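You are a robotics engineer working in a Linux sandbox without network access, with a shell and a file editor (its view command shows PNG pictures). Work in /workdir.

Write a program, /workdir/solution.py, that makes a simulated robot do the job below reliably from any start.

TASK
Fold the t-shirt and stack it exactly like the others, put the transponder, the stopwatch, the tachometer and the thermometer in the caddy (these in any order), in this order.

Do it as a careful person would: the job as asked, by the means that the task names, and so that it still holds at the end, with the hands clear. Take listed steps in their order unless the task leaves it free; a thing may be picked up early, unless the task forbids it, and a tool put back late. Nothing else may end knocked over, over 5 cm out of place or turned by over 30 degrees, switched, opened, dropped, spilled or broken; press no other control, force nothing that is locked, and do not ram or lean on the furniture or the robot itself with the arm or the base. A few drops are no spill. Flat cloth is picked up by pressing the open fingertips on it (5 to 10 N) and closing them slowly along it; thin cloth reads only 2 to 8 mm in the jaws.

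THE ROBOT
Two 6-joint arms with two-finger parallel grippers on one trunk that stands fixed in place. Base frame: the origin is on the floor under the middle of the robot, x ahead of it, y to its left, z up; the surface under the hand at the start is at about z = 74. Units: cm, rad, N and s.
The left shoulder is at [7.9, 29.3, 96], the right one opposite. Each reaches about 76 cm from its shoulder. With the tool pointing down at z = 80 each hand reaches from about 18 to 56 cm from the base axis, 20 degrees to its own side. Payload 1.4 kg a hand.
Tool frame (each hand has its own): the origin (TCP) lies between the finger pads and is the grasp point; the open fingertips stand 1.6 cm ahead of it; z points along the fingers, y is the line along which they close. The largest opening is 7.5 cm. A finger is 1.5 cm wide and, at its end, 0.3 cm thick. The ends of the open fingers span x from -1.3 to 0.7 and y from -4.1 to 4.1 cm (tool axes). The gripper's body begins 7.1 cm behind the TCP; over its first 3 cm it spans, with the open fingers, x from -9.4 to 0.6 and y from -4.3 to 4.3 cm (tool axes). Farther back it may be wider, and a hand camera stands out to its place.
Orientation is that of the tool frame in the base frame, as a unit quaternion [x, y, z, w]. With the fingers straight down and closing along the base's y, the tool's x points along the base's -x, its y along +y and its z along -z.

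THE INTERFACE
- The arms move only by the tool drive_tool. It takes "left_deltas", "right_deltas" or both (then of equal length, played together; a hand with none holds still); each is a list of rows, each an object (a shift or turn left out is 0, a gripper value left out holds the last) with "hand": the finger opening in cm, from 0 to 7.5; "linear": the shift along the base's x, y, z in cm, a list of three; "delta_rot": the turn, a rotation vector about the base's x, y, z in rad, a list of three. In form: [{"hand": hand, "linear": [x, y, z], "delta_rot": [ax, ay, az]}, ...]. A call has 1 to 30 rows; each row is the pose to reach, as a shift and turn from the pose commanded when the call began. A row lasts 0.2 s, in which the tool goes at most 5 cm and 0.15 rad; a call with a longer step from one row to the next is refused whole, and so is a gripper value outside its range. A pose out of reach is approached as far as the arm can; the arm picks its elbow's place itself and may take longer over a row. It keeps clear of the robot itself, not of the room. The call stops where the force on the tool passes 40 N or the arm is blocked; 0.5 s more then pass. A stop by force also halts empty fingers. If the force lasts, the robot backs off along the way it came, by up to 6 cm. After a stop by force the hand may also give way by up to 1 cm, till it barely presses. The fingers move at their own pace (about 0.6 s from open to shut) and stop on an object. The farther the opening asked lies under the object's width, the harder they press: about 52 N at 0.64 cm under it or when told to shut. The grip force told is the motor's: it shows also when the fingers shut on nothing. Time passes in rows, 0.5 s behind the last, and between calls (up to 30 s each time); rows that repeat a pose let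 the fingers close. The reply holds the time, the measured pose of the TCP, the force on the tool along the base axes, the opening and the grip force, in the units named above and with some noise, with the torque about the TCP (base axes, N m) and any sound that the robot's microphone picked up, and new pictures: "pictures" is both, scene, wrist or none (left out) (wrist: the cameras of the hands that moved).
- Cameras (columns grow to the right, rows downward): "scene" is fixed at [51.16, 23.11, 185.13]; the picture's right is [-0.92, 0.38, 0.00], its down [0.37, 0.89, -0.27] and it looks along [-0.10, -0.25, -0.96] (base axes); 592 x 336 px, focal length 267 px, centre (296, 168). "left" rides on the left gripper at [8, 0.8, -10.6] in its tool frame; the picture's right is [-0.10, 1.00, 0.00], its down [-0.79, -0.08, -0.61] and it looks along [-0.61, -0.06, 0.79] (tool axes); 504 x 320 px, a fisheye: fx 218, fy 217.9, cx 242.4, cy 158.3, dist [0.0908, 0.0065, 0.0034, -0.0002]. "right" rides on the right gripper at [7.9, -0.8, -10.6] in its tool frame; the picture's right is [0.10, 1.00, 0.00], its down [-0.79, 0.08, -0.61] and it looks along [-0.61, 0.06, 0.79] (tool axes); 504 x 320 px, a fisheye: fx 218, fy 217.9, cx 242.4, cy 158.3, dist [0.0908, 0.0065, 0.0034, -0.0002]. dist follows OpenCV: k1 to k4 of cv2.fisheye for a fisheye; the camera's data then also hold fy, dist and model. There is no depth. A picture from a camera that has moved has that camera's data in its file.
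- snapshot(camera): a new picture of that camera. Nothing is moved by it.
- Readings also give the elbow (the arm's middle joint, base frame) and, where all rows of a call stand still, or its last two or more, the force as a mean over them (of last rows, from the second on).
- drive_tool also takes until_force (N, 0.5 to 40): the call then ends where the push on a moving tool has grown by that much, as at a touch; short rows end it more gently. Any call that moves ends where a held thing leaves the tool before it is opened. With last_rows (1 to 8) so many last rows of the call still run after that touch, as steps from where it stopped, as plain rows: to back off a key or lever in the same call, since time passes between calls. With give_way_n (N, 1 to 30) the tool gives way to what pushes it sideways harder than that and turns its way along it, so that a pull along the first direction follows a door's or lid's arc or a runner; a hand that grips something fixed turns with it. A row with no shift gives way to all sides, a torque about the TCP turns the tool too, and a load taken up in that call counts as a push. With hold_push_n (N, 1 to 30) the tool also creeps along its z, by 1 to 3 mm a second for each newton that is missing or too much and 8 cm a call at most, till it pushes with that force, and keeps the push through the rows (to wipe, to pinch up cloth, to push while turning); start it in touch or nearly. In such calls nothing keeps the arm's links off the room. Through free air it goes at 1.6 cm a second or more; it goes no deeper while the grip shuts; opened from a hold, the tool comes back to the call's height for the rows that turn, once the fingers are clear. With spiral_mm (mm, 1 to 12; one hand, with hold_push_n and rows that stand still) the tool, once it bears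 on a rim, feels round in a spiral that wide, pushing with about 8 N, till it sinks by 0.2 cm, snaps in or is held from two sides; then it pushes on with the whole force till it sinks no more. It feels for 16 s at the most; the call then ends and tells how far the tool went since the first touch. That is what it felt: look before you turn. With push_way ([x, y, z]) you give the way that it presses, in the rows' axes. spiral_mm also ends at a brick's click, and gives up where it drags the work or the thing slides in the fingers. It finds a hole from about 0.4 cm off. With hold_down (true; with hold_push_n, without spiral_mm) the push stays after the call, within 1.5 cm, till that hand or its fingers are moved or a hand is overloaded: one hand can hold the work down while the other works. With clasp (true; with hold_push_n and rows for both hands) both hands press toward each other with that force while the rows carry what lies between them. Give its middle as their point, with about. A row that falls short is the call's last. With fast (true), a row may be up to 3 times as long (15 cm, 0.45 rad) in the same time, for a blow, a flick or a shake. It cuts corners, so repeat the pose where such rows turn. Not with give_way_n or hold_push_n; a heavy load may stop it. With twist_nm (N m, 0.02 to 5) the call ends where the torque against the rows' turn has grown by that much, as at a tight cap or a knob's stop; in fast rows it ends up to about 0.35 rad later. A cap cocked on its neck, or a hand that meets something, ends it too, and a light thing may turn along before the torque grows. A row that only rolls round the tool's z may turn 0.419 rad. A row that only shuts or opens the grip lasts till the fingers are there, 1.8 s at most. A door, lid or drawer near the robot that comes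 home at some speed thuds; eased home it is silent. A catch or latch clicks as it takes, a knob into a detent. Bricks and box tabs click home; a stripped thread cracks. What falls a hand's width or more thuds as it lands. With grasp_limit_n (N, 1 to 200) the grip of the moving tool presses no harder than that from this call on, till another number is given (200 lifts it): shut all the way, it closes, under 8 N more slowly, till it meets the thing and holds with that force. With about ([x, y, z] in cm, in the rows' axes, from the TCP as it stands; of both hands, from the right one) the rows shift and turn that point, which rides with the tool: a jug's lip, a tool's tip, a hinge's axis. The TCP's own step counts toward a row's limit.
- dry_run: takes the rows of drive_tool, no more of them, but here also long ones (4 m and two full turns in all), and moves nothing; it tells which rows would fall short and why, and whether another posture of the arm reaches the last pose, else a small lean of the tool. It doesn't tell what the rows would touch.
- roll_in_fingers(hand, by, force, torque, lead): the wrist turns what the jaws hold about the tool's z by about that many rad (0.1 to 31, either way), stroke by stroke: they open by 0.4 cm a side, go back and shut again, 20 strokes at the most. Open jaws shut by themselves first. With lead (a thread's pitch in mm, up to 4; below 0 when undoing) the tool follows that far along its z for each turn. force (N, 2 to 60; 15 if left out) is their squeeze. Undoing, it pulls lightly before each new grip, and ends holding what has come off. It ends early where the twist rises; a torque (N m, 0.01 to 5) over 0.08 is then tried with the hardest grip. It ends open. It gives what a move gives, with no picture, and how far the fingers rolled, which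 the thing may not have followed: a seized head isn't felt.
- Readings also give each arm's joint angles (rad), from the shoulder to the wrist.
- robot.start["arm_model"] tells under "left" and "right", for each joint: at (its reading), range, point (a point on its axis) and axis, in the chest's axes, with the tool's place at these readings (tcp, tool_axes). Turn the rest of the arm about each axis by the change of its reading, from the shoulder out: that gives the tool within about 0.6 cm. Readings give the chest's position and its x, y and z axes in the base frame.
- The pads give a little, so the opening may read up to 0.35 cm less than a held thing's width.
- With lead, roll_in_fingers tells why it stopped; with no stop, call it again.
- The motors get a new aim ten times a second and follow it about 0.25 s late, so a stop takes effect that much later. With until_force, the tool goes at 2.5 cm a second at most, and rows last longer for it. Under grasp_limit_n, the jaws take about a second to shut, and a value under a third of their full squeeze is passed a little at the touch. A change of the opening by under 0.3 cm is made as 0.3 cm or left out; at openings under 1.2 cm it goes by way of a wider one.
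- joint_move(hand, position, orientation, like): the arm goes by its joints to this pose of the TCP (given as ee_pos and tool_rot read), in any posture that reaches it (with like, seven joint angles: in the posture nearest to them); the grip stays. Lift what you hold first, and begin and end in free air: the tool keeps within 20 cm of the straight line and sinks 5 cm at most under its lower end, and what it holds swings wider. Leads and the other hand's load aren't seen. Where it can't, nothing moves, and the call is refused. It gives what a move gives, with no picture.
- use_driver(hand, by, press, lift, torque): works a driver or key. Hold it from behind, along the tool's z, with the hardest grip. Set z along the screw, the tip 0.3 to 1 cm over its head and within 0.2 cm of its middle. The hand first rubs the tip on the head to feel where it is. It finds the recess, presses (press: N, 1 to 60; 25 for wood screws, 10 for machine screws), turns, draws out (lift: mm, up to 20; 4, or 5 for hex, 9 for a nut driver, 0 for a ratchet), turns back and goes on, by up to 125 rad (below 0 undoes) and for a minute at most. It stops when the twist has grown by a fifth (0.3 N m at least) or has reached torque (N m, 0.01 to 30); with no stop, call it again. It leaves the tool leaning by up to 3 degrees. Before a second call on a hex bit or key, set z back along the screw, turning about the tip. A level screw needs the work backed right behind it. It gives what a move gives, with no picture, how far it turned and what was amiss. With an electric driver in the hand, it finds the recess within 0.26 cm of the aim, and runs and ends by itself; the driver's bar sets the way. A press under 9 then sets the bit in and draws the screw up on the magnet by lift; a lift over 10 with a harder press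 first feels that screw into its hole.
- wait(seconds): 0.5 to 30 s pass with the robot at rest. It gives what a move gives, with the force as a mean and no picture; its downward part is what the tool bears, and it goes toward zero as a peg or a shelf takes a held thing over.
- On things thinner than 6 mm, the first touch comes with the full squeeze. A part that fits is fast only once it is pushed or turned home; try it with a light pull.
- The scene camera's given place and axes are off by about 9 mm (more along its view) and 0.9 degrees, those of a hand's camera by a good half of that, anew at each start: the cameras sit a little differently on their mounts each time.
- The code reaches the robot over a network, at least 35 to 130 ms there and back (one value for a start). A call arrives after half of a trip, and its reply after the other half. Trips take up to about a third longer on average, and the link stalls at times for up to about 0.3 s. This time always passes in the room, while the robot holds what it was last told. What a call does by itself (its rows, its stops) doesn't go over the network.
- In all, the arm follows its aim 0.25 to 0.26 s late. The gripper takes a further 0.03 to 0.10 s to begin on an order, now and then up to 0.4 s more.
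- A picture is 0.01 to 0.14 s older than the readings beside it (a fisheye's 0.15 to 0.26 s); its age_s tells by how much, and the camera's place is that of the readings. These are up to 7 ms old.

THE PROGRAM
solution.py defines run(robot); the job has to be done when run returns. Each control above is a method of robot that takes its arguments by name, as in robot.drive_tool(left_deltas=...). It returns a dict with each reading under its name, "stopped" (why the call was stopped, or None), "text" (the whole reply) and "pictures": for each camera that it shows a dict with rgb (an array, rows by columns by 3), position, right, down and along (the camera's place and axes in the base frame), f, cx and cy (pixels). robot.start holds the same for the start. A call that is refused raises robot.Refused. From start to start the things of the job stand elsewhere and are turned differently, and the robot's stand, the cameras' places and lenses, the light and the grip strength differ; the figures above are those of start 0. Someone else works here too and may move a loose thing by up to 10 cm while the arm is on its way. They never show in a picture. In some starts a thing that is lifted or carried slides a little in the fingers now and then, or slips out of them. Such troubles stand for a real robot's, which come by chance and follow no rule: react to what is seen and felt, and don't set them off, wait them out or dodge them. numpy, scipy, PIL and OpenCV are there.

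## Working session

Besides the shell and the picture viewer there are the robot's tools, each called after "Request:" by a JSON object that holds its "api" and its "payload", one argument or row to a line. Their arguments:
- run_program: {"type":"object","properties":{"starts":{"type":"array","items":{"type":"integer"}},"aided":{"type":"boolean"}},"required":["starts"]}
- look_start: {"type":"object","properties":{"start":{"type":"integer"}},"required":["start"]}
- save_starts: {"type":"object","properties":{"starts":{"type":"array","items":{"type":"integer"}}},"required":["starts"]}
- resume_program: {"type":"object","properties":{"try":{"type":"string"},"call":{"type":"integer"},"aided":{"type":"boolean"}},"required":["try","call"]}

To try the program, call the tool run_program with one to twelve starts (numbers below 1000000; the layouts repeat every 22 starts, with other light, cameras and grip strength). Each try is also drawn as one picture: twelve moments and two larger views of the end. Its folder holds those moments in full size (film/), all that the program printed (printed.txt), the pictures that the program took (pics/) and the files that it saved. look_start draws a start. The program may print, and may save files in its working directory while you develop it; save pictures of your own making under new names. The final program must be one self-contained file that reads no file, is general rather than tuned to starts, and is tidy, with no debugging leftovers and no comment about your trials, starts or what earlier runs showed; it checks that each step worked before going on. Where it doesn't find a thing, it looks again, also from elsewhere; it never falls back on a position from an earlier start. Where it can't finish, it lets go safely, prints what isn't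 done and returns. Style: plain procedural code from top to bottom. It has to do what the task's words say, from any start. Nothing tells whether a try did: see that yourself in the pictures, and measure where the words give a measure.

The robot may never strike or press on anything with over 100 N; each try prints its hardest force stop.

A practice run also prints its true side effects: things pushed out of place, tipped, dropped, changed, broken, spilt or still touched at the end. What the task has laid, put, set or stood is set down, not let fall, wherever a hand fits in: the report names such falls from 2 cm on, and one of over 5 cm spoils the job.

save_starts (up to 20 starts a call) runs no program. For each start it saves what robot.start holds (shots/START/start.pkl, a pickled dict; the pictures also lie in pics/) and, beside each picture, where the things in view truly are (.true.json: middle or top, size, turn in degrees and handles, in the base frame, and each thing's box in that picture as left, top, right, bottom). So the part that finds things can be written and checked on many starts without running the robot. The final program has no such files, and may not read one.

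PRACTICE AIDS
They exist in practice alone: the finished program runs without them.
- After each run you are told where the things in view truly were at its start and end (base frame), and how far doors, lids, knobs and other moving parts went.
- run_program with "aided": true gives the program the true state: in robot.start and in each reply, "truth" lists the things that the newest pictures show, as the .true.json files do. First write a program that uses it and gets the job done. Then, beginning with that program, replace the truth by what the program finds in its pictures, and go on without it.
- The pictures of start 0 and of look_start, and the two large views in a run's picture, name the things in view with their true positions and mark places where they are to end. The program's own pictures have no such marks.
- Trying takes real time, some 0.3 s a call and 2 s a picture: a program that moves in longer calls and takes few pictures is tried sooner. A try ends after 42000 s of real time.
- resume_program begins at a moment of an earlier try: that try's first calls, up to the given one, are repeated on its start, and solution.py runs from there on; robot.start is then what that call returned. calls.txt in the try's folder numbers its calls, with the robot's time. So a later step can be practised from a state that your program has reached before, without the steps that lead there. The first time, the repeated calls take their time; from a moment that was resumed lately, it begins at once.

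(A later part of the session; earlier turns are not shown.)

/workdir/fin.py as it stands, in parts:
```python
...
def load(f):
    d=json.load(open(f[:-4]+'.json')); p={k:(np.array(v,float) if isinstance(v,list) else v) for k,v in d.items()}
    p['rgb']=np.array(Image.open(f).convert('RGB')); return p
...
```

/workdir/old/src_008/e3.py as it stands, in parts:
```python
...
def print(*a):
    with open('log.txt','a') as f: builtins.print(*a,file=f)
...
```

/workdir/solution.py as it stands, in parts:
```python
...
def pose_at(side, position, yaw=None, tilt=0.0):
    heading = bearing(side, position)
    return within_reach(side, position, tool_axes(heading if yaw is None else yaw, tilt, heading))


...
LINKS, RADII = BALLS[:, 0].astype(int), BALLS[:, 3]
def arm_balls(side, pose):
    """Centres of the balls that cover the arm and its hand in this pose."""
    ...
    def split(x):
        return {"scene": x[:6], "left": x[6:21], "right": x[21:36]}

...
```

View /workdir/v/m108.png

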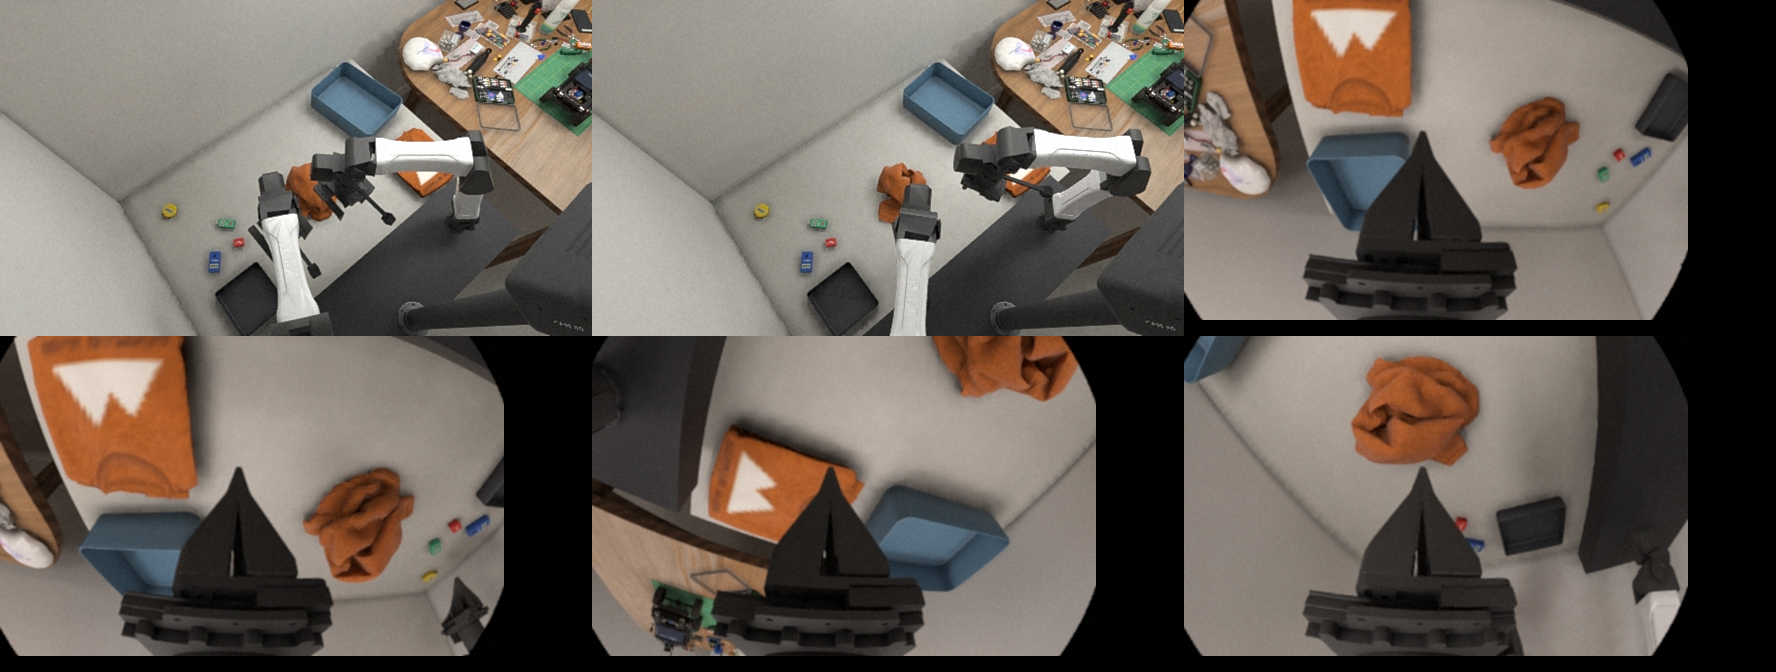

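```bash
cd /workdir; cat src/a_arm.py; ls shots | wc -l; ls shots | sort -n | tr '\n' ' '
```

```text
"""Folds the t-shirt, stacks it on the pile, and puts the four instruments in the caddy.

The cameras are first calibrated against each other on the things in view. The shirt is then hung up and laid down anew
until it lies flat and face up, its sides are folded under, and the strip is laid on the pile in two halves. Last, the
left hand carries the instruments into the caddy. The dict rig holds all that is known about the robot and the table.
A frame is (x, y, angle) on the table; a pose is the TCP's position and the tool's axes. Lengths are in cm.
"""
import itertools
import re

import numpy as np
import cv2
from scipy import ndimage, optimize, spatial
from scipy.spatial.transform import Rotation

TABLE = 74.0
SIDES = ("left", "right")
SIGN = {"left": 1.0, "right": -1.0}
OTHER = {"left": "right", "right": "left"}
UP = np.array([0.0, 0.0, 1.0])

# ---------------------------------------------------------------- arm geometry

ARM_BASE = {"left": np.array([6.0, 30.0, 96.0]), "right": np.array([6.0, -30.0, 96.0])}
UPPER_ARM, FOREARM, FOREARM_BEND, WRIST_LINK = 26.4, 25.23, 0.2402, 7.4
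TOOL_OFFSET = np.array([4.39, 0.0, 16.64])
JOINT_LOW = np.array([-2.5, -1.53, 0.42, -1.535, -1.53, -2.059])
JOINT_HIGH = np.array([2.5, 2.05, 3.05, 1.535, 1.53, 2.059])
ROLL_LIMIT = 1.96


def unit(v):
    v = np.asarray(v, float)
    return v / max(np.linalg.norm(v), 1e-9)


def turn(vector):
    return cv2.Rodrigues(np.asarray(vector, float))[0]


def arm_chain(side, q):
    """Shoulder, elbow, wrist, wrist centre and TCP, and the tool's axes, for six joint angles."""
    out = np.array([np.cos(q[0]), np.sin(q[0]), 0.0])
    across = np.array([-out[1], out[0], 0.0])
    shoulder = ARM_BASE[side] + 2.0 * out
    elbow = shoulder + UPPER_ARM * (np.sin(q[1]) * out + np.cos(q[1]) * UP)
    bend = q[1] + q[2] - FOREARM_BEND
    wrist = elbow + FOREARM * (np.sin(bend) * out + np.cos(bend) * UP)
    pitch = q[1] + q[2] + q[3]
    link = np.sin(pitch) * out + np.cos(pitch) * UP
    centre = wrist + WRIST_LINK * link
    z = np.cos(q[4]) * link + np.sin(q[4]) * across
    x, y = np.cos(pitch) * out - np.sin(pitch) * UP, np.cos(q[4]) * across - np.sin(q[4]) * link
    axes = np.array([x, y, z]).T @ turn(q[5] * UP)
    return np.array([shoulder, elbow, wrist, centre, centre + axes @ TOOL_OFFSET]), axes


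def joints_for(side, position, axes):
    """Joint angles for a tool pose and their margin to the limits (below 0: out of reach)."""
    centre = position - axes @ TOOL_OFFSET - ARM_BASE[side]
    yaw = np.arctan2(centre[1], centre[0])
    out = np.array([np.cos(yaw), np.sin(yaw), 0.0])
    across = np.array([-out[1], out[0], 0.0])
    z = axes[:, 2]
    pitch = np.arctan2(z @ out, z[2]) % (2 * np.pi)
    r = centre @ out - 2.0 - WRIST_LINK * np.sin(pitch)
    h = centre[2] - WRIST_LINK * np.cos(pitch)
    cosine = (r * r + h * h - UPPER_ARM ** 2 - FOREARM ** 2) / (2 * UPPER_ARM * FOREARM)
    bend = np.arccos(np.clip(cosine, -1, 0.99))
    lean = np.arctan2(r, h) - np.arctan2(FOREARM * np.sin(bend), UPPER_ARM + FOREARM * np.cos(bend))
    x = np.cos(pitch) * out - np.sin(pitch) * UP
    roll = np.arctan2(-axes[:, 1] @ x, axes[:, 0] @ x)
    q = np.array([yaw, lean, bend + FOREARM_BEND - 7 * max(cosine - 0.99, 0), pitch - lean - bend - FOREARM_BEND,
                  np.arcsin(np.clip(z @ across, -1, 1)), roll])
    return q, min((q - JOINT_LOW).min(), (JOINT_HIGH - q).min())


def tool_axes(yaw=0.0, tilt=0.0, heading=None):
    """Fingers down, turned by yaw about the vertical, then leaned by tilt toward heading."""
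    heading = yaw if heading is None else heading
    lean = turn(tilt * np.array([np.sin(heading), -np.cos(heading), 0.0]))
    return lean @ turn(yaw * UP) @ np.diag([-1.0, 1.0, -1.0])


def bearing(side, point):
    return np.arctan2(point[1] - ARM_BASE[side][1], point[0] - ARM_BASE[side][0])


def wrapped(angle):
    return (angle + np.pi) % (2 * np.pi) - np.pi


def level(angle):
    return np.array([np.cos(angle), np.sin(angle), 0.0])


def angle_of(vector):
    return np.arctan2(vector[1], vector[0])


def leaned(side, position, axes, lean):
    """The tool's axes leaned away from the shoulder and rolled into the wrist's range, and their margin."""
    axes = turn(lean * level(bearing(side, position) - np.pi / 2)) @ axes
    q, margin = joints_for(side, position, axes)
    for _ in range(3):
        if abs(q[5]) > ROLL_LIMIT + 0.02:
            axes = axes @ turn((np.sign(q[5]) * ROLL_LIMIT - q[5]) * UP)
            q, margin = joints_for(side, position, axes)
    return axes, margin


def within_reach(side, position, axes, margin=0.04, most=2.2):
    """The pose, with the fingers leaned only as far as the arm's reach demands."""
    position = np.asarray(position, float)
    for lean in sorted(0.12 * np.arange(-6, most / 0.12), key=abs):
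        if leaned(side, position, axes, lean)[1] >= margin:
            for step in np.sign(lean) * np.array([0.06, 0.03, 0.015]) if lean else ():
                if leaned(side, position, axes, lean - step)[1] >= margin:
                    lean -= step
            return position, leaned(side, position, axes, lean)[0]
    return position, axes


def pose_at(side, position, yaw=None, tilt=0.0):
    heading = bearing(side, position)
    return within_reach(side, position, tool_axes(heading if yaw is None else yaw, tilt, heading))


# Balls that cover an arm: link (upper arm, forearm, wrist, hand), place across and along the link, and radius.
BALLS = np.array([(0, 0, 26.6 * t, 5.5) for t in np.linspace(0, 1, 7)]
                 + [(1, 3.3 - 2 * t, 6.8 + 18.6 * t, 4.2) for t in np.linspace(0, 1, 5)]
                 + [(2, 0, 6.3, 4.2), (2, 6.3, 6.6, 3.5), (3, -0.6, -0.2, 1.6), (3, -2, -5.5, 3.9), (3, -5, -8, 4.6),
                    (3, -4, -13, 3.2), (3, 2.7, -12.9, 1.1), (3, 7.9, -12, 1.9)])
LINKS, RADII = BALLS[:, 0].astype(int), BALLS[:, 3]


def arm_balls(side, pose):
    """Centres of the balls that cover the arm and its hand in this pose."""
    q = joints_for(side, *pose)[0]
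    chain = arm_chain(side, q)[0]
    along = np.diff(chain[:4], axis=0) / [[UPPER_ARM], [FOREARM], [WRIST_LINK]]
    across = along @ turn(np.pi / 2 * level(q[0] + np.pi / 2))
    return (np.vstack([chain[:3], pose[0]])[LINKS] + BALLS[:, 1:2] * np.vstack([across, pose[1][:, 0]])[LINKS]
            + BALLS[:, 2:3] * np.vstack([along, pose[1][:, 2]])[LINKS])


def arm_gaps(balls):
    """The distances between the balls of one arm and those of the other, less the doubt about forearms and wrists."""
    radii = RADII + np.array([0, 0.9, 0.4, 0])[LINKS]
    return (spatial.distance.cdist(balls["left"], balls["right"]) - radii[:, None] - radii).ravel()


def box_gaps(boxes, points):
    """Distances of points from upright boxes (x, y, angle, half length, half width, top); below 0 inside."""
    boxes, points = np.array(list(boxes)), np.asarray(points)[:, :, None]
    local = (points[:, 0] - boxes[:, 0] + 1j * (points[:, 1] - boxes[:, 1])) * np.exp(-1j * boxes[:, 2])
    beyond = np.array([np.abs(local.real) - boxes[:, 3], np.abs(local.imag) - boxes[:, 4], points[:, 2] - boxes[:, 5]])
    return (np.linalg.norm(np.maximum(beyond, 0), axis=0) + np.minimum(beyond.max(0), 0)).min(1)


def room_gaps(boxes, balls):
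    """The gaps between an arm's balls and the boxes, its hand and the table, and its camera and its shoulder."""
    return np.hstack([(box_gaps(boxes, balls) - RADII)[6:], (balls[:, 2] - RADII - TABLE)[-4:],
                      np.linalg.norm(balls[-1] - balls[0]) - 7.5])


60
0 1 2 3 4 5 6 7 8 9 10 11 12 13 14 15 16 17 18 19 20 21 22 23 24 25 26 27 28 29 30 31 32 33 34 35 36 37 38 39 104 105 106 107 108 110 111 112 113 114 115 116 117 118 119 120 121 122 123 124 
```

```bash
cd /workdir; cat src/h_spread.py; cat src/g_pinch.py
```

```text
# ---------------------------------------------------------------- spreading the shirt

HANG_Z = 135.0
CHEST_X = 43.0
# Where the flat shirt is gripped, an outside point nearest to that place, and the middle of the rim that shows it.
GRIPS = {"hem corner": [(13.9, 2.0), (21.0, -5.0), HEM_CORNER], "hem fold": [(7.2, 2.8), (7.2, -1.0), HEM_CORNER],
         "sleeve": [(21.0, 36.2), (25.0, 42.5), CUFF_TOP], "shoulder": [(17.0, 38.8), (19.5, 43.0), (3, 45)],
         "yoke": [(11.3, 41.5), (13.4, 46.3), (3, 45)], "shoulder fold": [(7.5, 43.1), (9.0, 47.2), (3, 45)]}


def watch_pose(rig, side):
    return pose_at(side, [33, rig["middle"] + 23 * SIGN[side], 98], -0.7 * SIGN[side], 0.9)


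def hanging_length(picture, top):
    """How far the cloth in a hand's picture hangs down below the point top."""
    mask = morph(colour_mask(cv2.blur(balanced(picture), (3, 3)), "cloth"), cv2.MORPH_OPEN, 1)
    eye, forward, lengths = picture["position"], unit((top - picture["position"]) * [1, 1, 0]), [25]
    for patch in patches(mask, 60):
        d = rays(picture, pixels_of(patch))
        points = eye + d * ((top - eye) @ forward / np.maximum(d @ forward, 0.01))[:, None]
        if np.median(np.linalg.norm(points[:, :2] - top[:2], axis=1)) < 11:
            lengths.append(top[2] - points[:, 2].min())
    return min(max(lengths), 54)


def corners_of(rig, mask):
    """Places where the cloth's edge juts out, and how sharply; far ones count more, as they hung free when laid."""
    outline, corners = outline_of(mask), []
    fullness = cv2.filter2D(mask.astype(np.float32), -1, disc(5 / CELL) / disc(5 / CELL).sum())
    score = (0.004 * np.minimum(outline[:, 0], 62) - np.maximum(value_at(fullness, outline), 0.25)
             + 0.01 * np.minimum(np.linalg.norm(outline - PLAN[mask].mean(0), axis=1), 14)
             - 0.1 * np.maximum(4 - table_gaps(rig, outline), 0))
    for point, _ in rig["failed grips"][-6:]:
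        score[np.linalg.norm(outline - point[:2], axis=1) < 6] -= 0.15
    for _ in range(6):
        corners.append((outline[score.argmax()], score.max()))
        score[np.linalg.norm(outline - corners[-1][0], axis=1) < 7] -= 1
    return corners


def pick_up_corner(rig, mask, passed_over):
    """One hand takes a corner of the heap, but none of so many best ones. Gives that hand, or None."""
    for corner, _ in corners_of(rig, mask)[passed_over:]:
        spot = edge_spot(rig, mask, corner, HEAP)
        plans = {s: plan_pinch(rig, {s: spot}, HEAP) for s in SIDES}
        side = min(SIDES, key=lambda s: plans[s][1])
        if plans[side][1] < 2:
            break
    return side if pinch(rig, {side: spot}, plans[side][0], HEAP) else None


def trailing_end(rig, taker):
    """The cells that the trailed shirt's end covers, or None; where an arm hides it from above, the taker looks."""
    within = (SIGN[taker] * (PLAN[..., 1] - rig["middle"]) > -12) & (PLAN[..., 0] < 66)
    for camera in ("scene", taker):
        mask = shirt_mask(rig, take_picture(rig, camera), within=within, least=25)[0]
        if mask is not None:
            return mask
    return None


def take_far_end(rig, holder):
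    """The holder hangs the shirt up and trails its end over the table, where the other hand takes it.

    Gives the length of cloth between the hands, or None."""
    taker = OTHER[holder]
    top, away = np.array([47, rig["middle"] + 7 * SIGN[taker], HANG_Z]), np.array([0, SIGN[holder], 0])
    rising = at_height((rig["aim"][holder][0] * 2 + top) / 3, max(rig["aim"][holder][0][2], TABLE + 26))
    drive(rig, stage({holder: pose_at(holder, rising), taker: parked(rig, taker)}),
          stage({holder: pose_at(holder, top), taker: watch_pose(rig, taker)}, {taker: 7}, hold=2))
    if holding(rig) != [holder]:
        return None
    length = hanging_length(take_picture(rig, taker), fingertip(measured(rig, holder)))
    end = at_height(top + 30 * away, TABLE + max(length - 19, 8))
    drive(rig, stage({holder: pose_at(holder, at_height(top + away, TABLE + length + 2))}),
          stage({holder: pose_at(holder, end, -0.8 * SIGN[holder])}, step=4))
    mask = trailing_end(rig, taker)
    if mask is None or holding(rig) != [holder]:
        return None
    spots = {taker: edge_spot(rig, mask, end - 200 * away, HEAP)}
    return length - 2.5 if pinch(rig, spots, plan_pinch(rig, spots, HEAP)[0], HEAP) else None


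def trailing(drop):
    """How a hand trails so much hanging cloth onto the table: rows of way still to go, height, lean ahead and pace."""
    top = min(drop + 15, 53)
    return np.array([(drop + 13, top, 0, 3), (drop + 10, top - 4, 0, 3.5), (drop + 4.5, drop + 1, 0, 4.4),
                     (drop / 2 + 0.5, drop / 2, 0.2, 4.4), (5, 5.5, 0.45, 4), (0, 2.2, 0.6, 2)])


def doubling(turning):
    """Likewise for a shirt held by a fold line: its low side is trailed so far back, and its middle laid over that."""
    return np.array([(turning - 31, 38.3, 0, 2.5), (turning - 27, 34.3, 0, 2), (turning - 12, 20.3, 0, 3.3),
                     (turning - 2, 16.5, 0, 3), (turning, 15.8, 0, 0.8), (13.5, 14.4, 0.1, 3), (7.5, 4.8, 0.3, 3.3),
                     (0, 2.5, 0.4, 1.8)])


def lay_out(ends, profiles, travel, yaws, final_yaws):
    """The path on which the hands follow their profiles, till the fingertips are at their ends."""
    path = [{} for _ in profiles["left"]]
    for s in SIDES:
        for i, (back, height, lead, _) in enumerate(profiles[s]):
            point = at_height(ends[s], TABLE + height) - back * level(travel)
            point[0] = np.clip(point[0], NEAREST_X, 73.5 - 1.5 * i)
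            path[i][s] = held(point, yaws[s] if height > 6 else final_yaws[s], travel, lead)
    return path


def open_up(rig, holder):
    """From a hold in one hand: takes the shirt by two ends that have hung lowest, pulls it open and lays it down."""
    for enough in (np.inf, 43, 0):
        span = take_far_end(rig, holder)
        if span is None:
            return put_down(rig)
        taker = OTHER[holder]
        lifted = {taker: held([47, rig["middle"] + (span - 25) * SIGN[taker], TABLE + 32], -SIGN[taker]),
                  holder: held([47, rig["middle"] + 21 * SIGN[holder], TABLE + 32], -SIGN[holder])}
        if span > enough:
            break
        glide(rig, [lifted], 4.8)
        let_go(rig, {holder: [0, 6 * SIGN[holder], 0]})
        holder = taker
    yaws = {s: -1.2 * SIGN[s] for s in SIDES}
    paths = [lay_out({s: [27, rig["middle"] + SIGN[s] * width / 2] for s in SIDES}, dict.fromkeys(SIDES, trailing(24)),
                     np.pi, yaws, yaws) for width in (span, min(span, 43))]
    if glide(rig, [lifted] + paths[0][1:4] + paths[1][4:], 4.4):
        return let_go(rig, dict.fromkeys(SIDES, 5 * level(np.pi)))
    return put_down(rig)


def awkwardness(rig, frame):
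    """How badly a flat shirt lies with its collar to the left: askew, too near or far, or with no room to grip it."""
    fingers = placed(frame, [(-7.2, -2.4), (7.2, -2.4), (-9.3, 48), (9.3, 48), (17.6, -1.7)])
    crowding = np.append(np.maximum(2 - table_gaps(rig, placed(frame, SHIRT_RIM[0][::4])), 0) / 2,
                         np.maximum(3.2 - table_gaps(rig, fingers), 0))
    return (crowding ** 2).sum() + 40 * frame[2] ** 2 + 0.1 * (placed(frame, [0, 36])[0] - CHEST_X) ** 2


def best_place(rig):
    """The frame in which the flat shirt lies best."""
    frames = [np.append([CHEST_X + x, rig["middle"] + y] - placed([0, 0, angle], [0, 36]) * [1, 0.62], angle)
              for x in (0, 2, 4) for y in sorted(np.arange(-6, 6.1, 0.5), key=abs) for angle in 0.06 * np.arange(-4, 5)]
    return min(frames, key=lambda frame: awkwardness(rig, frame))


def choose_lay(rig, lays, most):
    """The lay that costs least, the arms' strain included, with its twist and the axes for its pinch; or None."""
    best = {"cost": most}
    for lay in sorted(lays, key=lambda lay: lay["cost"])[:11]:
        spots, ends = lay["spots"], lay["ends"]
        twist = wrapped(angle_of(ends["left"] - ends["right"]) - angle_of(spots["left"][0] - spots["right"][0]))
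        crossing = sum(max(-SIGN[s] * bearing(s, spots[s][0]) - 1.15, 0) for s in SIDES)
        stretch = sum(max(np.hypot(*(spots[s][0] - ARM_BASE[s])[:2]) - 65, 0) for s in SIDES)
        cost = lay["cost"] + 0.1 * twist ** 2 + 20 * max(abs(twist) - 2.1, 0) + 4 * crossing + 0.5 * min(stretch, 4)
        if cost < best["cost"]:
            plan, strain = plan_pinch(rig, spots, SHEET, dict.fromkeys(SIDES, twist))
            if strain < 3.5 and cost + 0.6 * strain < best["cost"]:
                best = dict(lay, cost=cost + 0.6 * strain, twist=twist, plan=plan)
    return best if "plan" in best else None


def lay_anew(rig, lay):
    """Hangs up the shirt that is pinched at the lay's two spots, and lays it down. True if it was held to the end."""
    spots, plan, twist, travel = lay["spots"], lay["plan"], lay["twist"], lay["travel"]
    folds, line = lay["name"] == "fold", angle_of(lay["ends"]["left"] - lay["ends"]["right"])
    skew = {s: 0 if folds else (yaw_of(plan[s]) + twist - travel) % np.pi - np.pi / 2 for s in SIDES}
    yaws = {s: yaw_of(plan[s]) + twist - skew[s] for s in SIDES}
    final_yaws = {s: yaws[s] + skew[s] * (1 - 2 * lay["over"]) for s in SIDES}
    path = lay_out(lay["ends"], lay["profiles"], travel, yaws, final_yaws)
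    for wishes, s in itertools.product(path if folds else [], SIDES):
        wishes[s] = wishes[s][0], turn(0.7 * SIGN[s] * level(line + np.pi / 2)) @ wishes[s][1]
    start, top = (np.mean([points[s][0] for s in SIDES], 0) for points in (spots, path[0]))
    lift = []
    for share, height in ((0.02, 0.15), (0.3, 0.5), (0.75, 0.95)):
        arms = {s: (1 - height) * turn(share * twist * UP) @ (spots[s][0] - start)
                + height * turn((share - 1) * twist * UP) @ (path[0][s][0] - top) for s in SIDES}
        lift.append({s: held(start + [share, share, height] * (top - start) + arms[s],
                             yaw_of(plan[s]) + share * (twist - skew[s])) for s in SIDES})
    if not glide(rig, lift + path, (4, 4.8, 4.8, *lay["profiles"]["left"][:, 3])):
        put_down(rig)
        return False
    let_go(rig, {s: 3 * SIGN[s] * level(line) if folds else 5.5 * level(travel) for s in SIDES})
    return True


def grip_on(rig, mask, frame, name, side):
    """A grip on one side of the shirt: its spot, its place on the flat shirt, and the doubt that it lies cleanly."""
    place, target, centre = np.array(GRIPS[name]) * [side, 1]
    local, misfit = fit_stretch(mask, centre, 10.5, frame)
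    local = local if misfit < 0.24 else frame
    spot = edge_spot(rig, mask, placed(local, target), SHEET)
    off = seen_from(local, spot[0]) - place
    return {"spot": spot, "place": place + np.clip(off, -5, 5), "frame": local,
            "doubt": min(10 * max(misfit - 0.14, 0) + 0.3 * max(np.linalg.norm(off) - 1.5, 0), 4)}


def lay_by(name, cost, grips, goal, mirror, travel, profile):
    """A lay that brings the left and the right hand's grips, pulled taut, to their places in the goal frame."""
    places = [grip["place"] * [mirror, 1] for grip in grips]
    ends, apart = placed(goal, places), np.linalg.norm(grips[0]["spot"][0] - grips[1]["spot"][0])
    length = np.linalg.norm(ends[0] - ends[1])
    span = max(np.clip(apart + 3, length - 3.7, length + 0.3), apart) + 3.3 * (name == "fold")
    return {"name": name, "cost": cost, "travel": travel, "over": mirror < 0, "angle": goal[2],
            "spots": {s: grip["spot"] for s, grip in zip(SIDES, grips)},
            "ends": {s: ends.mean(0) + SIGN[s] * span / 2 * unit(ends[0] - ends[1]) for s in SIDES},
            "profiles": {s: profile(abs(u), v) for s, (u, v) in zip(SIDES, places)}}


def shortfall(a, b):
    """How much nearer two grips lie to each other than on the flat shirt, beyond what a wrinkle explains."""
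    return max(np.linalg.norm(a["place"] - b["place"]) - np.linalg.norm(a["spot"][0] - b["spot"][0]) - 3, 0)


def fold_lay(rig, mask, frame, grips, print_middle):
    """The lay that takes the flat shirt by its far fold line, and tucks both sides under."""
    ends, goal, outline = [grips["shoulder fold", 1], grips["hem fold", 1]], rig["place"], outline_of(mask)
    far_side = outline[np.all(seen_from(frame, outline) * [1, -1] > [10, -35], axis=1)]
    front_shifted = 16 - np.linalg.norm(far_side - print_middle, axis=1).min(initial=16)
    astray = sum(abs(grips[name, 1]["place"][0] - GRIPS[name][0][0]) for name in ("shoulder fold", "hem fold"))
    cost = (0.5 + 1.2 * (ends[0]["doubt"] + ends[1]["doubt"]) + 0.8 * shortfall(*ends) + max(astray - 0.8, 0)
            + 0.3 * (grips["hem corner", -1]["doubt"] + grips["shoulder fold", -1]["doubt"])
            + 0.1 * grips["sleeve", 1]["doubt"] + max(1450 - area_of(mask), 0) / 60 + 1.5 * front_shifted)
    return lay_by("fold", cost, ends, goal, 1, goal[2], lambda u, v: doubling(23 + 0.075 * v))


def side_lay(rig, cost, ends, side):
    """The lay that takes the shirt by both ends of this side, and trails it toward the robot, collar to the left."""
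    return lay_by("side", cost, ends, rig["place"], -side, rig["place"][2] + np.pi, lambda u, v: trailing(16.5 + u))


def lays_by_shape(rig, mask, white, frame, score, done):
    """The ways to lay a shirt whose shape is known; each costs about the number of lays that it leaves to do."""
    grips = {(name, side): grip_on(rig, mask, frame, name, side) for name in GRIPS for side in (1, -1)}
    neck_doubt, lays = min(grips["shoulder fold", side]["doubt"] for side in (1, -1)), []
    collar_near, collar_far = np.array([[66, rig["middle"] + 2, np.pi / 2], [24, rig["middle"] - 2, -np.pi / 2]])
    printed = white & (np.linalg.norm(PLAN - placed(frame, PRINT_MIDDLE), axis=2) < 10)
    face_up, far_shoulder = area_of(printed) > 8, placed(grips["shoulder fold", 1]["frame"], [15, 37])
    if face_up and np.cos(frame[2] - rig["place"][2]) > 0.7 and value_at(mask, far_shoulder):
        lays.append(fold_lay(rig, mask, frame, grips, hull_centre(PLAN[printed])))
    for side in (1, -1):
        upper = "shoulder" if grips["shoulder", side]["doubt"] < 1 else "sleeve"
        ends = [grips[upper, side], grips["hem corner", side]]
        cost = (3 - (face_up == (side < 0)) + 0.1 * ends[0]["doubt"] + min(0.5 * ends[1]["doubt"] ** 2, 2)
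                + 0.1 * shortfall(*ends) + 0.35 * neck_doubt + (side < 0) * face_up * min(neck_doubt, 1))
        lays.append(side_lay(rig, cost, ends, side))
        for name, extra, weight in (("yoke", 0, 0.9), ("sleeve", 0.7, 0.3)):
            ends = [grips[name, side], grips[name, -side]]
            cost = 4.2 - (face_up == (side > 0)) + extra + weight * (ends[0]["doubt"] + ends[1]["doubt"])
            lays.append(lay_by("top", cost, ends, collar_near, side, np.pi, lambda u, v: trailing(v)))
        ends = [grips["hem corner", side], grips["hem corner", -side]]
        cost = (4.4 - (face_up == (side < 0)) + 0.4 * (ends[0]["doubt"] + ends[1]["doubt"]) + 0.2 * shortfall(*ends)
                - np.clip(neck_doubt - 0.8, 0, 1.3))
        if np.sin(frame[2]) > -0.7:
            lays.append(lay_by("hem", cost, ends, collar_far, -side, np.pi, lambda u, v: trailing(45 - v)))
    # Laid by a diagonal, the shirt shows one sleeve far off, and the hem corner below that is its near end.
    outline, side = outline_of(mask), max((1, -1), key=lambda side: grips["sleeve", side]["spot"][0][0])
    from_neck = np.linalg.norm(outline - placed(frame, NECK), axis=1)
    if np.sin(frame[2]) < -0.5 and grips["hem corner", side]["doubt"] > 3 and neck_doubt < 1 and from_neck.max() > 33:
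        tail = {"spot": edge_spot(rig, mask, outline[from_neck.argmax()], SHEET),
                "place": np.array(GRIPS["hem corner"][0]) * [side, 1]}
        lays.append(side_lay(rig, 1.5, [grips["sleeve", side], tail], side))
    # Each lay by a side shifts the shirt's front against its back; hanging it by the shoulders undoes that.
    shifts = (done[-1] == "side") * done[-2:].count("side")
    twisted = (done[-1] in ("side", "guess")) * np.clip(8 * (0.8 - score), 0, 1.5)
    for lay in lays:
        repeats = done[-7:].count(lay["name"])
        lay["cost"] += {"side": 0.25 * max(repeats - 2, 0) + 1.2 * shifts, "top": 0.4 * repeats - twisted,
                        "hem": 0.8 * repeats + 0.5 * twisted, "fold": 0}[lay["name"]]
    return [lay for lay in lays if lay["over"] or lay["name"] != done[-1]]


def lays_by_corners(rig, mask):
    """The ways to lay the half open shirt by two corners that may be the ends of one of its sides."""
    lays = []
    for (a, sharp_a), (b, sharp_b) in itertools.combinations(corners_of(rig, mask), 2):
        spots = dict(zip(SIDES, (edge_spot(rig, mask, point, SHEET) for point in sorted((a, b), key=lambda p: -p[1]))))
        span = np.linalg.norm(spots["left"][0] - spots["right"][0])
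        if 24 < span < 42:
            lays.append({"name": "guess", "cost": -1 - 10 * (sharp_a + sharp_b) + 0.08 * abs(span - 34), "spots": spots,
                         "ends": {s: np.array([26, rig["middle"] + SIGN[s] * span / 2]) for s in SIDES},
                         "profiles": dict.fromkeys(SIDES, trailing(34)), "travel": np.pi, "over": False, "angle": None})
    return lays



# ---------------------------------------------------------------- pinching cloth

CLOTH_IN_JAWS = 0.08
NEAREST_X = 20.5
# Kinds of pinch: how far inside the edge one finger presses, the opening, how much lower the other is, and the force.
SHEET = {"bite": 2.8, "gap": 5.2, "dip": 0.3, "force": 6, "pace": 1.2}
HEAP = {"bite": 3.2, "gap": 5.8, "dip": 0.4, "force": 6, "pace": 1.2}
LAYERS = {"bite": 2.6, "gap": 5.4, "dip": 0.0, "force": 7, "pace": 0.75}


def things_on_table(rig):
    return [box for name, box in rig["boxes"].items() if name != "plate"]


def table_gaps(rig, points):
    """How far points of the table are from the things that stand on it."""
    return box_gaps(things_on_table(rig), np.insert(np.asarray(points)[:, :2], 2, TABLE - 9, axis=1))


def edge_spot(rig, mask, target, kind, inward=None):
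    """The point a bite inside the cloth's free edge where that is nearest to target, and the way inward there."""
    outline = outline_of(mask)
    crowding = np.maximum(2.2 - table_gaps(rig, outline), 0) + np.maximum(NEAREST_X - 1.5 - outline[:, 0], 0)
    point = outline[(np.linalg.norm(outline - target[:2], axis=1) + 9 * crowding).argmin()]
    way = unit(PLAN[mask & (np.linalg.norm(PLAN - point, axis=2) < 5)].mean(0) - point)
    return clear_spot(rig, point + kind["bite"] * way, angle_of(way) if inward is None else inward, kind)


def clear_spot(rig, point, inward, kind):
    """The spot with its way inward turned till the outer finger comes down clear of other things."""
    point, angles = at_height(point, TOUCH_LEVEL), inward + 0.2 * np.arange(-7, 8)
    outer = np.array([point - kind["gap"] * level(angle) for angle in angles])
    crowding = np.maximum(2.2 - table_gaps(rig, outer), 0) + np.maximum(NEAREST_X - 3 - outer[:, 0], 0)
    return point, angles[(np.abs(angles - inward) + 2 * crowding).argmin()]


def held(point, yaw, travel=0.0, lead=0.0):
    """A wish for fingertips at the point, with the hand leaning ahead of them along the direction of travel."""
    return np.asarray(point, float), tool_axes(yaw, lead, travel + np.pi)


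def plan_pinch(rig, spots, kind, turns=None, square=1.0):
    """Axes for pinching each hand's spot that leave its wrist room for the turn to come, and their cost."""
    def wishes(side):
        (point, inward), spin = spots[side], turns[side] if turns else 0
        for roll in wrapped(inward + np.array([0.5, -0.5]) * np.pi - bearing(side, point)):
            wish = held(point - 1.5 * (kind["dip"] > 0) * level(inward), roll + bearing(side, point), inward,
                        -kind["dip"] / kind["gap"])
            yield wish, (max(abs(roll) - 1.7, 0) ** 2 + 0.5 * max(abs(roll + spin) - 1.7, 0) ** 2 + 0.03 * roll ** 2
                         + failed_before(rig, (point, wish[1])))

    best = (None, np.inf)
    choices = sorted(itertools.product(*map(wishes, spots)), key=lambda choice: sum(c[1] for c in choice))
    for lean, choice in itertools.product((0, 0.8), choices):
        strain, wished = sum(c[1] for c in choice), {s: c[0] for s, c in zip(spots, choice)}
        if strain + 0.15 + lean < best[1]:
            seeds = {s: (point, leaned(s, point, axes, lean)[0]) for s, (point, axes) in wished.items()}
            poses, cost = arranged(rig, wished, seeds, even=7, square=square)
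            best = min(best, ({s: poses[s][1] for s in spots}, strain + cost), key=lambda plan: plan[1])
    return best


def holding(rig):
    return [s for s in SIDES if s in rig["shut on cloth"] and opening(rig, s) > CLOTH_IN_JAWS]


def let_go(rig, ways, gap=3.5):
    """Opens the fingers, strokes the edge that they held along each hand's way, and takes them up."""
    rig["shut on cloth"] -= set(ways)
    ends = {}
    for s, way in ways.items():
        tip = true_tip(rig, s)
        end = np.maximum(tip + way + 2 * UP, [min(tip[0], NEAREST_X), -np.inf, 0])
        ends[s] = end + max(3.5 - box_gaps(things_on_table(rig), [end])[0], 0) * UP
    path = [{s: (ends[s], rig["aim"][s][1]) for s in ways},
            {s: (np.maximum(ends[s] + 8 * UP, [NEAREST_X + 1, -np.inf, 0]), rig["aim"][s][1]) for s in ways}]
    drive(rig, stage(hands=dict.fromkeys(ways, gap)), *way_through(rig, path, (2.2, 4.5)))


def pinch(rig, spots, plan, kind):
    """Presses one fingertip on each spot and draws the other toward it from outside. True if all hands hold cloth."""
    def at(height, width, force=0.0):
        poses = {}
        for s in sides:
            (point, inward), closing = spots[s], plan[s][:, 1] * np.sign(plan[s][:, 1] @ level(spots[s][1]))
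            point = (point + (deeper * level(inward) - closing * [1, 1, 0] * width / 2) * (kind["dip"] > 0)
                     + (height + abs(closing[2]) * width / 2) * UP)
            poses[s] = aimed(rig, s, tip_pose(point, plan[s]), force)
        return poses, {s: width for s in sides}

    sides, gap, deeper = list(spots), kind["gap"], 0
    approach = free_way(rig, *at(11, gap))
    for deeper in (0, 1.3):
        force = kind["force"] + 1.5 * deeper
        closing = [stage(*at(0, width, force)) for width in np.linspace(gap, 0, int(gap / kind["pace"]) + 1)[1:]]
        shut = stage(hands=dict.fromkeys(sides, 0))
        if not (drive(rig, *approach, stage(*at(3, gap), step=2.1), stage(*at(0, gap), step=1.1),
                      stage(*at(0, gap, force), step=2))
                and all(true_tip(rig, s)[2] < spots[s][0][2] + 2.3 + kind["dip"] / 2 for s in sides)
                and (drive(rig, *closing, shut) or drive(rig, closing[-1], shut))):
            break
        rig["shut on cloth"] |= set(sides)
        sides, approach = [s for s in spots if s not in holding(rig)], []
        if not sides:
            return True
    rig["failed grips"] += [(spots[s][0], plan[s]) for s in sides]
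    let_go(rig, {s: -3 * level(spots[s][1]) for s in spots})
    return False


def put_down(rig):
    """After a slip or a stop: lowers into the free space whatever the hands still hold up, and lets go."""
    sides = [s for s in holding(rig) if true_tip(rig, s)[2] > TABLE + 12]
    if len(sides) == 1:
        let_go(rig, {OTHER[sides[0]]: 0})
        drive(rig, stage({OTHER[sides[0]]: parked(rig, OTHER[sides[0]])}))
    if sides:
        across = {s: rig["middle"] + 10 * SIGN[s] * (len(sides) - 1) for s in sides}
        glide(rig, [{s: held([x, across[s], z], bearing(s, [x, across[s]])) for s in sides}
                    for x, z in ((52, max(true_tip(rig, sides[0])[2], TABLE + 30)), (32, TABLE + 5))], 4.8)
    let_go(rig, dict.fromkeys(sides or SIDES, 0))
```

Request:
{"api": "save_starts", "payload": {
  "starts": [124,125,126,127,128,129,130,131,132,133,134,135,136,137,138,139,140,141,142,143]
}}

```text
shots/124: start.pkl, pics/000_scene.true.json, pics/000_right.true.json, pics/000_left.true.json
shots/125: start.pkl, pics/000_scene.true.json, pics/000_right.true.json, pics/000_left.true.json
shots/126: start.pkl, pics/000_scene.true.json, pics/000_right.true.json, pics/000_left.true.json
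shots/127: start.pkl, pics/000_scene.true.json, pics/000_right.true.json, pics/000_left.true.json
shots/128: start.pkl, pics/000_scene.true.json, pics/000_right.true.json, pics/000_left.true.json
shots/129: start.pkl, pics/000_scene.true.json, pics/000_right.true.json, pics/000_left.true.json
shots/130: start.pkl, pics/000_scene.true.json, pics/000_right.true.json, pics/000_left.true.json
shots/131: start.pkl, pics/000_scene.true.json, pics/000_right.true.json, pics/000_left.true.json
shots/132: start.pkl, pics/000_scene.true.json, pics/000_right.true.json, pics/000_left.true.json
shots/133: start.pkl, pics/000_scene.true.json, pics/000_right.true.json, pics/000_left.true.json
shots/134: start.pkl, pics/000_scene.true.json, pics/000_right.true.json, pics/000_left.true.json
shots/135: start.pkl, pics/000_scene.true.json, pics/000_right.true.json, pics/000_left.true.json
shots/136: start.pkl, pics/000_scene.true.json, pics/000_right.true.json, pics/000_left.true.json
shots/137: start.pkl, pics/000_scene.true.json, pics/000_right.true.json, pics/000_left.true.json
shots/138: start.pkl, pics/000_scene.true.json, pics/000_right.true.json, pics/000_left.true.json
shots/139: start.pkl, pics/000_scene.true.json, pics/000_right.true.json, pics/000_left.true.json
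shots/140: start.pkl, pics/000_scene.true.json, pics/000_right.true.json, pics/000_left.true.json
shots/141: start.pkl, pics/000_scene.true.json, pics/000_right.true.json, pics/000_left.true.json
shots/142: start.pkl, pics/000_scene.true.json, pics/000_right.true.json, pics/000_left.true.json
shots/143: start.pkl, pics/000_scene.true.json, pics/000_right.true.json, pics/000_left.true.json
```

```bash
cd /workdir; export OMP_NUM_THREADS=1; cat > oc1.py <<'E'
import pickle,glob,json,numpy as np
ns={}; exec(open('/workdir/solution.py').read(),ns); globals().update({k:v for k,v in ns.items() if not k.startswith('__')})
S=sorted(int(d.split('/')[-1]) for d in glob.glob('shots/*'))
cams={s:np.array(pickle.load(open(f'shots/{s}/start.pkl','rb'))['pictures']['scene']['position']) for s in S}
pickle.dump(cams,open('v/cams.pkl','wb'))
print(json.load(open('shots/0/pics/000_scene.true.json')).__repr__()[:2500])
def hidden(eye,side,pose,pts):
    b=arm_balls(side,pose); d=pts-eye; d/=np.linalg.norm(d,axis=1)[:,None]
    off=np.linalg.norm(np.cross(b[None]-eye,d[:,None]),axis=2)
    return (off<RADII+0.5).any(1).mean()
g=np.stack(np.meshgrid(np.linspace(-12,12,7),np.linspace(-11,11,7)),-1).reshape(-1,2)
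pts=np.insert(g+[30,-43],2,79,axis=1)
C={'ov':pose_at('right',[21,-14,103],0.5),'park':pose_at('right',[22,-45,101],0)}
for n,(p,y) in {'a':([30,-5,98],0.9),'b':([20,-5,100],1.0),'c':([16,-55,103],-1.0),'d':([10,-58,103],-1.4),'e':([40,-10,95],0.6),'f':([25,-60,100],-1.0),'g':([14,-8,103],1.2)}.items(): C[n]=pose_at('right',p,y)
print('      cam           ',*[f'{n:>5}' for n in C])
for s in sorted(S,key=lambda s:cams[s][0]): print(f'{s:4d}',str(cams[s].round().astype(int)).ljust(16),*[f'{hidden(cams[s],"right",p,pts):5.2f}' for p in C.values()])
E
python oc1.py
```

```text
{'time_s': 0.0, 'things': [{'name': 'orange club t-shirt', 'centre': [44.0, 0.3, 77.7], 'corners': [[53.7, 0.4, 80.6], [41.9, 12.7, 75.0], [33.3, 0.1, 74.3], [46.0, -9.6, 75.4]], 'top_z': 85.9, 'own_corners': [[45.2, -6.5, 74.2], [42.2, -2.1, 74.2], [43.0, 11.3, 74.1], [50.3, -1.1, 74.5]], 'lies_open': 0.16, 'neck': [44.7, 3.7, 79.8], 'box': [265, 160, 313, 206]}, {'name': 'transponder', 'centre': [40.1, 29.0, 74.8], 'size': [3.4, 2.6, 1.7], 'yaw': -88.0, 'tilt': 0, 'foot_top_z': [74.0, 75.7], 'box': [319, 237, 328, 247]}, {'name': 'race caddy', 'top': [28.2, 36.7, 74.4], 'size': [15.4, 15.4], 'yaw': -90.0}, {'name': 'stopwatch', 'centre': [51.9, 40.1, 74.8], 'size': [4.8, 5.2, 1.7], 'yaw': 148.0, 'tilt': 0, 'foot_top_z': [74.0, 75.7], 'box': [301, 275, 314, 289]}, {'name': 'tachometer', 'centre': [40.3, 39.9, 74.9], 'size': [3.4, 6.4, 1.9], 'yaw': 169.0, 'tilt': 0, 'foot_top_z': [74.0, 75.9], 'box': [328, 260, 341, 279]}, {'name': 'thermometer', 'centre': [63.9, 26.0, 74.9], 'size': [2.8, 6.4, 1.8], 'yaw': -144.0, 'tilt': 0, 'foot_top_z': [74.0, 75.8], 'box': [258, 253, 274, 266]}, {'name': 'caddy', 'centre': [28.2, 36.7, 75.7], 'size': [16.0, 16.0, 3.5], 'yaw': -90.0, 'tilt': 0, 'foot_top_z': [74.0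, 77.5], 'box': [333, 223, 387, 277]}, {'name': 'folded club t-shirt', 'centre': [30.4, -32.9, 77.1], 'size': [21.5, 24.4, 2.1], 'yaw': -83.0, 'tilt': 0, 'foot_top_z': [76.1, 78.1], 'box': [257, 76, 311, 131]}, {'name': 'folded club t-shirt', 'centre': [30.7, -33.3, 75.0], 'size': [21.5, 24.4, 2.1], 'yaw': -85.0, 'tilt': 0, 'foot_top_z': [73.8, 76.2]}]}
      cam               ov  park     a     b     c     d     e     f     g
  14 [  0  37 214]     0.80  0.00  0.69  0.51  0.00  0.00  0.67  0.04  0.39
 108 [ 14  27 185]     0.80  0.00  0.73  0.41  0.00  0.00  0.80  0.00  0.18
 117 [ 16  35 184]     0.78  0.00  0.76  0.53  0.00  0.00  0.71  0.00  0.24
  18 [ 19  36 220]     0.53  0.00  0.39  0.12  0.00  0.00  0.61  0.00  0.02
  32 [ 22   2 190]     0.18  0.02  0.08  0.00  0.00  0.00  0.29  0.00  0.00
 139 [ 24  37 184]     0.67  0.00  0.71  0.31  0.00  0.00  0.73  0.00  0.00
 131 [ 27  31 221]     0.35  0.00  0.20  0.02  0.00  0.00  0.53  0.00  0.00
  28 [ 27 -28 184]     0.00  0.27  0.00  0.00  0.00  0.00  0.00  0.00  0.00
 119 [ 28  26 189]     0.49  0.00  0.35  0.04  0.00  0.00  0.76  0.00  0.00
  25 [ 28 -23 188]     0.00  0.22  0.00  0.00  0.00  0.00  0.00  0.00  0.00
  15 [ 29  33 184]     0.55  0.00  0.57  0.12  0.00  0.00  0.78  0.00  0.00
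  19 [ 29  28 225]     0.22  0.00  0.12  0.00  0.00  0.00  0.39  0.00  0.00
 116 [ 30 -10 188]     0.00  0.08  0.00  0.00  0.00  0.00  0.06  0.00  0.00
   2 [ 31 -27 186]     0.00  0.22  0.00  0.00  0.00  0.00  0.00  0.00  0.00
 135 [ 33  28 190]     0.37  0.00  0.27  0.02  0.00  0.00  0.67  0.00  0.00
  29 [ 34 -21 187]     0.00  0.16  0.00  0.00  0.00  0.00  0.00  0.00  0.00
   7 [ 38 -23 186]     0.00  0.14  0.00  0.00  0.00  0.00  0.00  0.00  0.00
 118 [ 39  21 221]     0.06  0.00  0.02  0.00  0.00  0.00  0.27  0.00  0.00
  24 [ 39 -28 186]     0.00  0.18  0.00  0.00  0.00  0.00  0.00  0.00  0.00
 138 [ 39  14 223]     0.02  0.06  0.00  0.00  0.00  0.00  0.16  0.00  0.00
  38 [ 40  19 189]     0.10  0.00  0.06  0.00  0.00  0.00  0.47  0.00  0.00
 110 [ 40  34 220]     0.14  0.00  0.08  0.00  0.00  0.00  0.43  0.00  0.00
 112 [ 41  19 187]     0.10  0.00  0.06  0.00  0.00  0.00  0.51  0.00  0.00
 111 [ 41 -42 218]     0.00  0.29  0.00  0.00  0.00  0.00  0.00  0.00  0.00
 136 [ 42 -14 224]     0.00  0.12  0.00  0.00  0.00  0.00  0.00  0.00  0.00
  21 [ 42  25 187]     0.14  0.00  0.12  0.00  0.00  0.00  0.61  0.00  0.00
  39 [ 42  35 182]     0.24  0.00  0.29  0.00  0.00  0.00  0.73  0.00  0.00
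  17 [ 44  14 188]     0.02  0.00  0.00  0.00  0.00  0.00  0.29  0.00  0.00
  22 [ 44  -4 189]     0.00  0.04  0.00  0.00  0.00  0.00  0.02  0.00  0.00
  37 [ 44  21 223]     0.04  0.00  0.00  0.00  0.00  0.00  0.20  0.00  0.00
 134 [ 44  -9 189]     0.00  0.06  0.00  0.00  0.00  0.00  0.00  0.00  0.00
 120 [ 45  10 191]     0.00  0.00  0.00  0.00  0.00  0.00  0.16  0.00  0.00
 125 [ 46  11 224]     0.00  0.06  0.00  0.00  0.00  0.00  0.06  0.00  0.00
 127 [ 46  20 222]     0.02  0.00  0.00  0.00  0.00  0.00  0.16  0.00  0.00
   8 [ 46  19 221]     0.02  0.00  0.00  0.00  0.00  0.00  0.16  0.00  0.00
  30 [ 47   5 188]     0.00  0.00  0.00  0.00  0.00  0.00  0.08  0.00  0.00
 123 [ 47 -25 185]     0.00  0.14  0.00  0.00  0.00  0.00  0.00  0.00  0.00
  27 [ 47 -18 188]     0.00  0.10  0.00  0.00  0.00  0.00  0.00  0.00  0.00
   4 [ 48 -39 182]     0.00  0.20  0.00  0.00  0.00  0.00  0.00  0.00  0.00
 140 [ 48  14 222]     0.00  0.04  0.00  0.00  0.00  0.00  0.10  0.00  0.00
 141 [ 48  18 226]     0.00  0.02  0.00  0.00  0.00  0.00  0.12  0.00  0.00
 122 [ 49  14 188]     0.00  0.00  0.00  0.00  0.00  0.00  0.22  0.00  0.00
 128 [ 49  -8 188]     0.00  0.04  0.00  0.00  0.00  0.00  0.00  0.00  0.00
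 130 [ 49 -23 191]     0.00  0.12  0.00  0.00  0.00  0.00  0.00  0.00  0.00
 126 [ 50   4 224]     0.00  0.06  0.00  0.00  0.00  0.00  0.02  0.00  0.00
  13 [ 51  -1 222]     0.00  0.10  0.00  0.00  0.00  0.00  0.02  0.00  0.00
 115 [ 51  23 189]     0.02  0.00  0.00  0.00  0.00  0.00  0.41  0.00  0.00
   0 [ 51  23 185]     0.02  0.00  0.02  0.00  0.00  0.00  0.47  0.00  0.00
  12 [ 52  31 183]     0.06  0.00  0.06  0.00  0.00  0.00  0.63  0.00  0.00
  35 [ 53  37 215]     0.06  0.00  0.04  0.00  0.00  0.00  0.41  0.00  0.00
 107 [ 55  25 187]     0.02  0.00  0.00  0.00  0.00  0.00  0.43  0.00  0.00
 132 [ 55  31 219]     0.02  0.00  0.00  0.00  0.00  0.00  0.24  0.00  0.00
 142 [ 55  -1 190]     0.00  0.02  0.00  0.00  0.00  0.00  0.00  0.00  0.00
 114 [ 55   5 187]     0.00  0.00  0.00  0.00  0.00  0.00  0.04  0.00  0.00
  11 [ 56  25 220]     0.00  0.00  0.00  0.00  0.00  0.00  0.16  0.00  0.00
 105 [ 56  15 186]     0.00  0.00  0.00  0.00  0.00  0.00  0.18  0.00  0.00
  20 [ 56  12 226]     0.00  0.04  0.00  0.00  0.00  0.00  0.02  0.00  0.00
   1 [ 57   2 221]     0.00  0.04  0.00  0.00  0.00  0.00  0.00  0.00  0.00
  16 [ 58  19 186]     0.00  0.00  0.00  0.00  0.00  0.00  0.24  0.00  0.00
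 121 [ 58  -2 222]     0.00  0.08  0.00  0.00  0.00  0.00  0.00  0.00  0.00
  10 [ 58  -2 189]     0.00  0.02  0.00  0.00  0.00  0.00  0.00  0.00  0.00
 106 [ 59  32 183]     0.00  0.00  0.02  0.00  0.00  0.00  0.53  0.00  0.00
   6 [ 59   9 185]     0.00  0.00  0.00  0.00  0.00  0.00  0.06  0.00  0.00
 129 [ 60  18 188]     0.00  0.00  0.00  0.00  0.00  0.00  0.16  0.00  0.00
  23 [ 60  14 183]     0.00  0.00  0.00  0.00  0.00  0.00  0.14  0.00  0.00
   3 [ 60  26 186]     0.00  0.00  0.00  0.00  0.00  0.00  0.37  0.00  0.00
  33 [ 61  18 220]     0.00  0.00  0.00  0.00  0.00  0.00  0.06  0.00  0.00
  26 [ 61   1 186]     0.00  0.00  0.00  0.00  0.00  0.00  0.00  0.00  0.00
 133 [ 63   5 220]     0.00  0.04  0.00  0.00  0.00  0.00  0.00  0.00  0.00
  34 [ 63  26 182]     0.00  0.00  0.00  0.00  0.00  0.00  0.35  0.00  0.00
   9 [ 63  11 188]     0.00  0.00  0.00  0.00  0.00  0.00  0.06  0.00  0.00
  36 [ 65   5 221]     0.00  0.04  0.00  0.00  0.00  0.00  0.00  0.00  0.00
 104 [ 65  12 185]     0.00  0.00  0.00  0.00  0.00  0.00  0.04  0.00  0.00
 124 [ 65  -2 184]     0.00  0.00  0.00  0.00  0.00  0.00  0.00  0.00  0.00
 137 [ 66   8 187]     0.00  0.00  0.00  0.00  0.00  0.00  0.02  0.00  0.00
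  31 [ 66  31 221]     0.00  0.00  0.00  0.00  0.00  0.00  0.16  0.00  0.00
 143 [ 68  32 216]     0.00  0.00  0.00  0.00  0.00  0.00  0.18  0.00  0.00
 113 [ 70  24 221]     0.00  0.00  0.00  0.00  0.00  0.00  0.08  0.00  0.00
   5 [ 71  -3 185]     0.00  0.00  0.00  0.00  0.00  0.00  0.00  0.00  0.00
```

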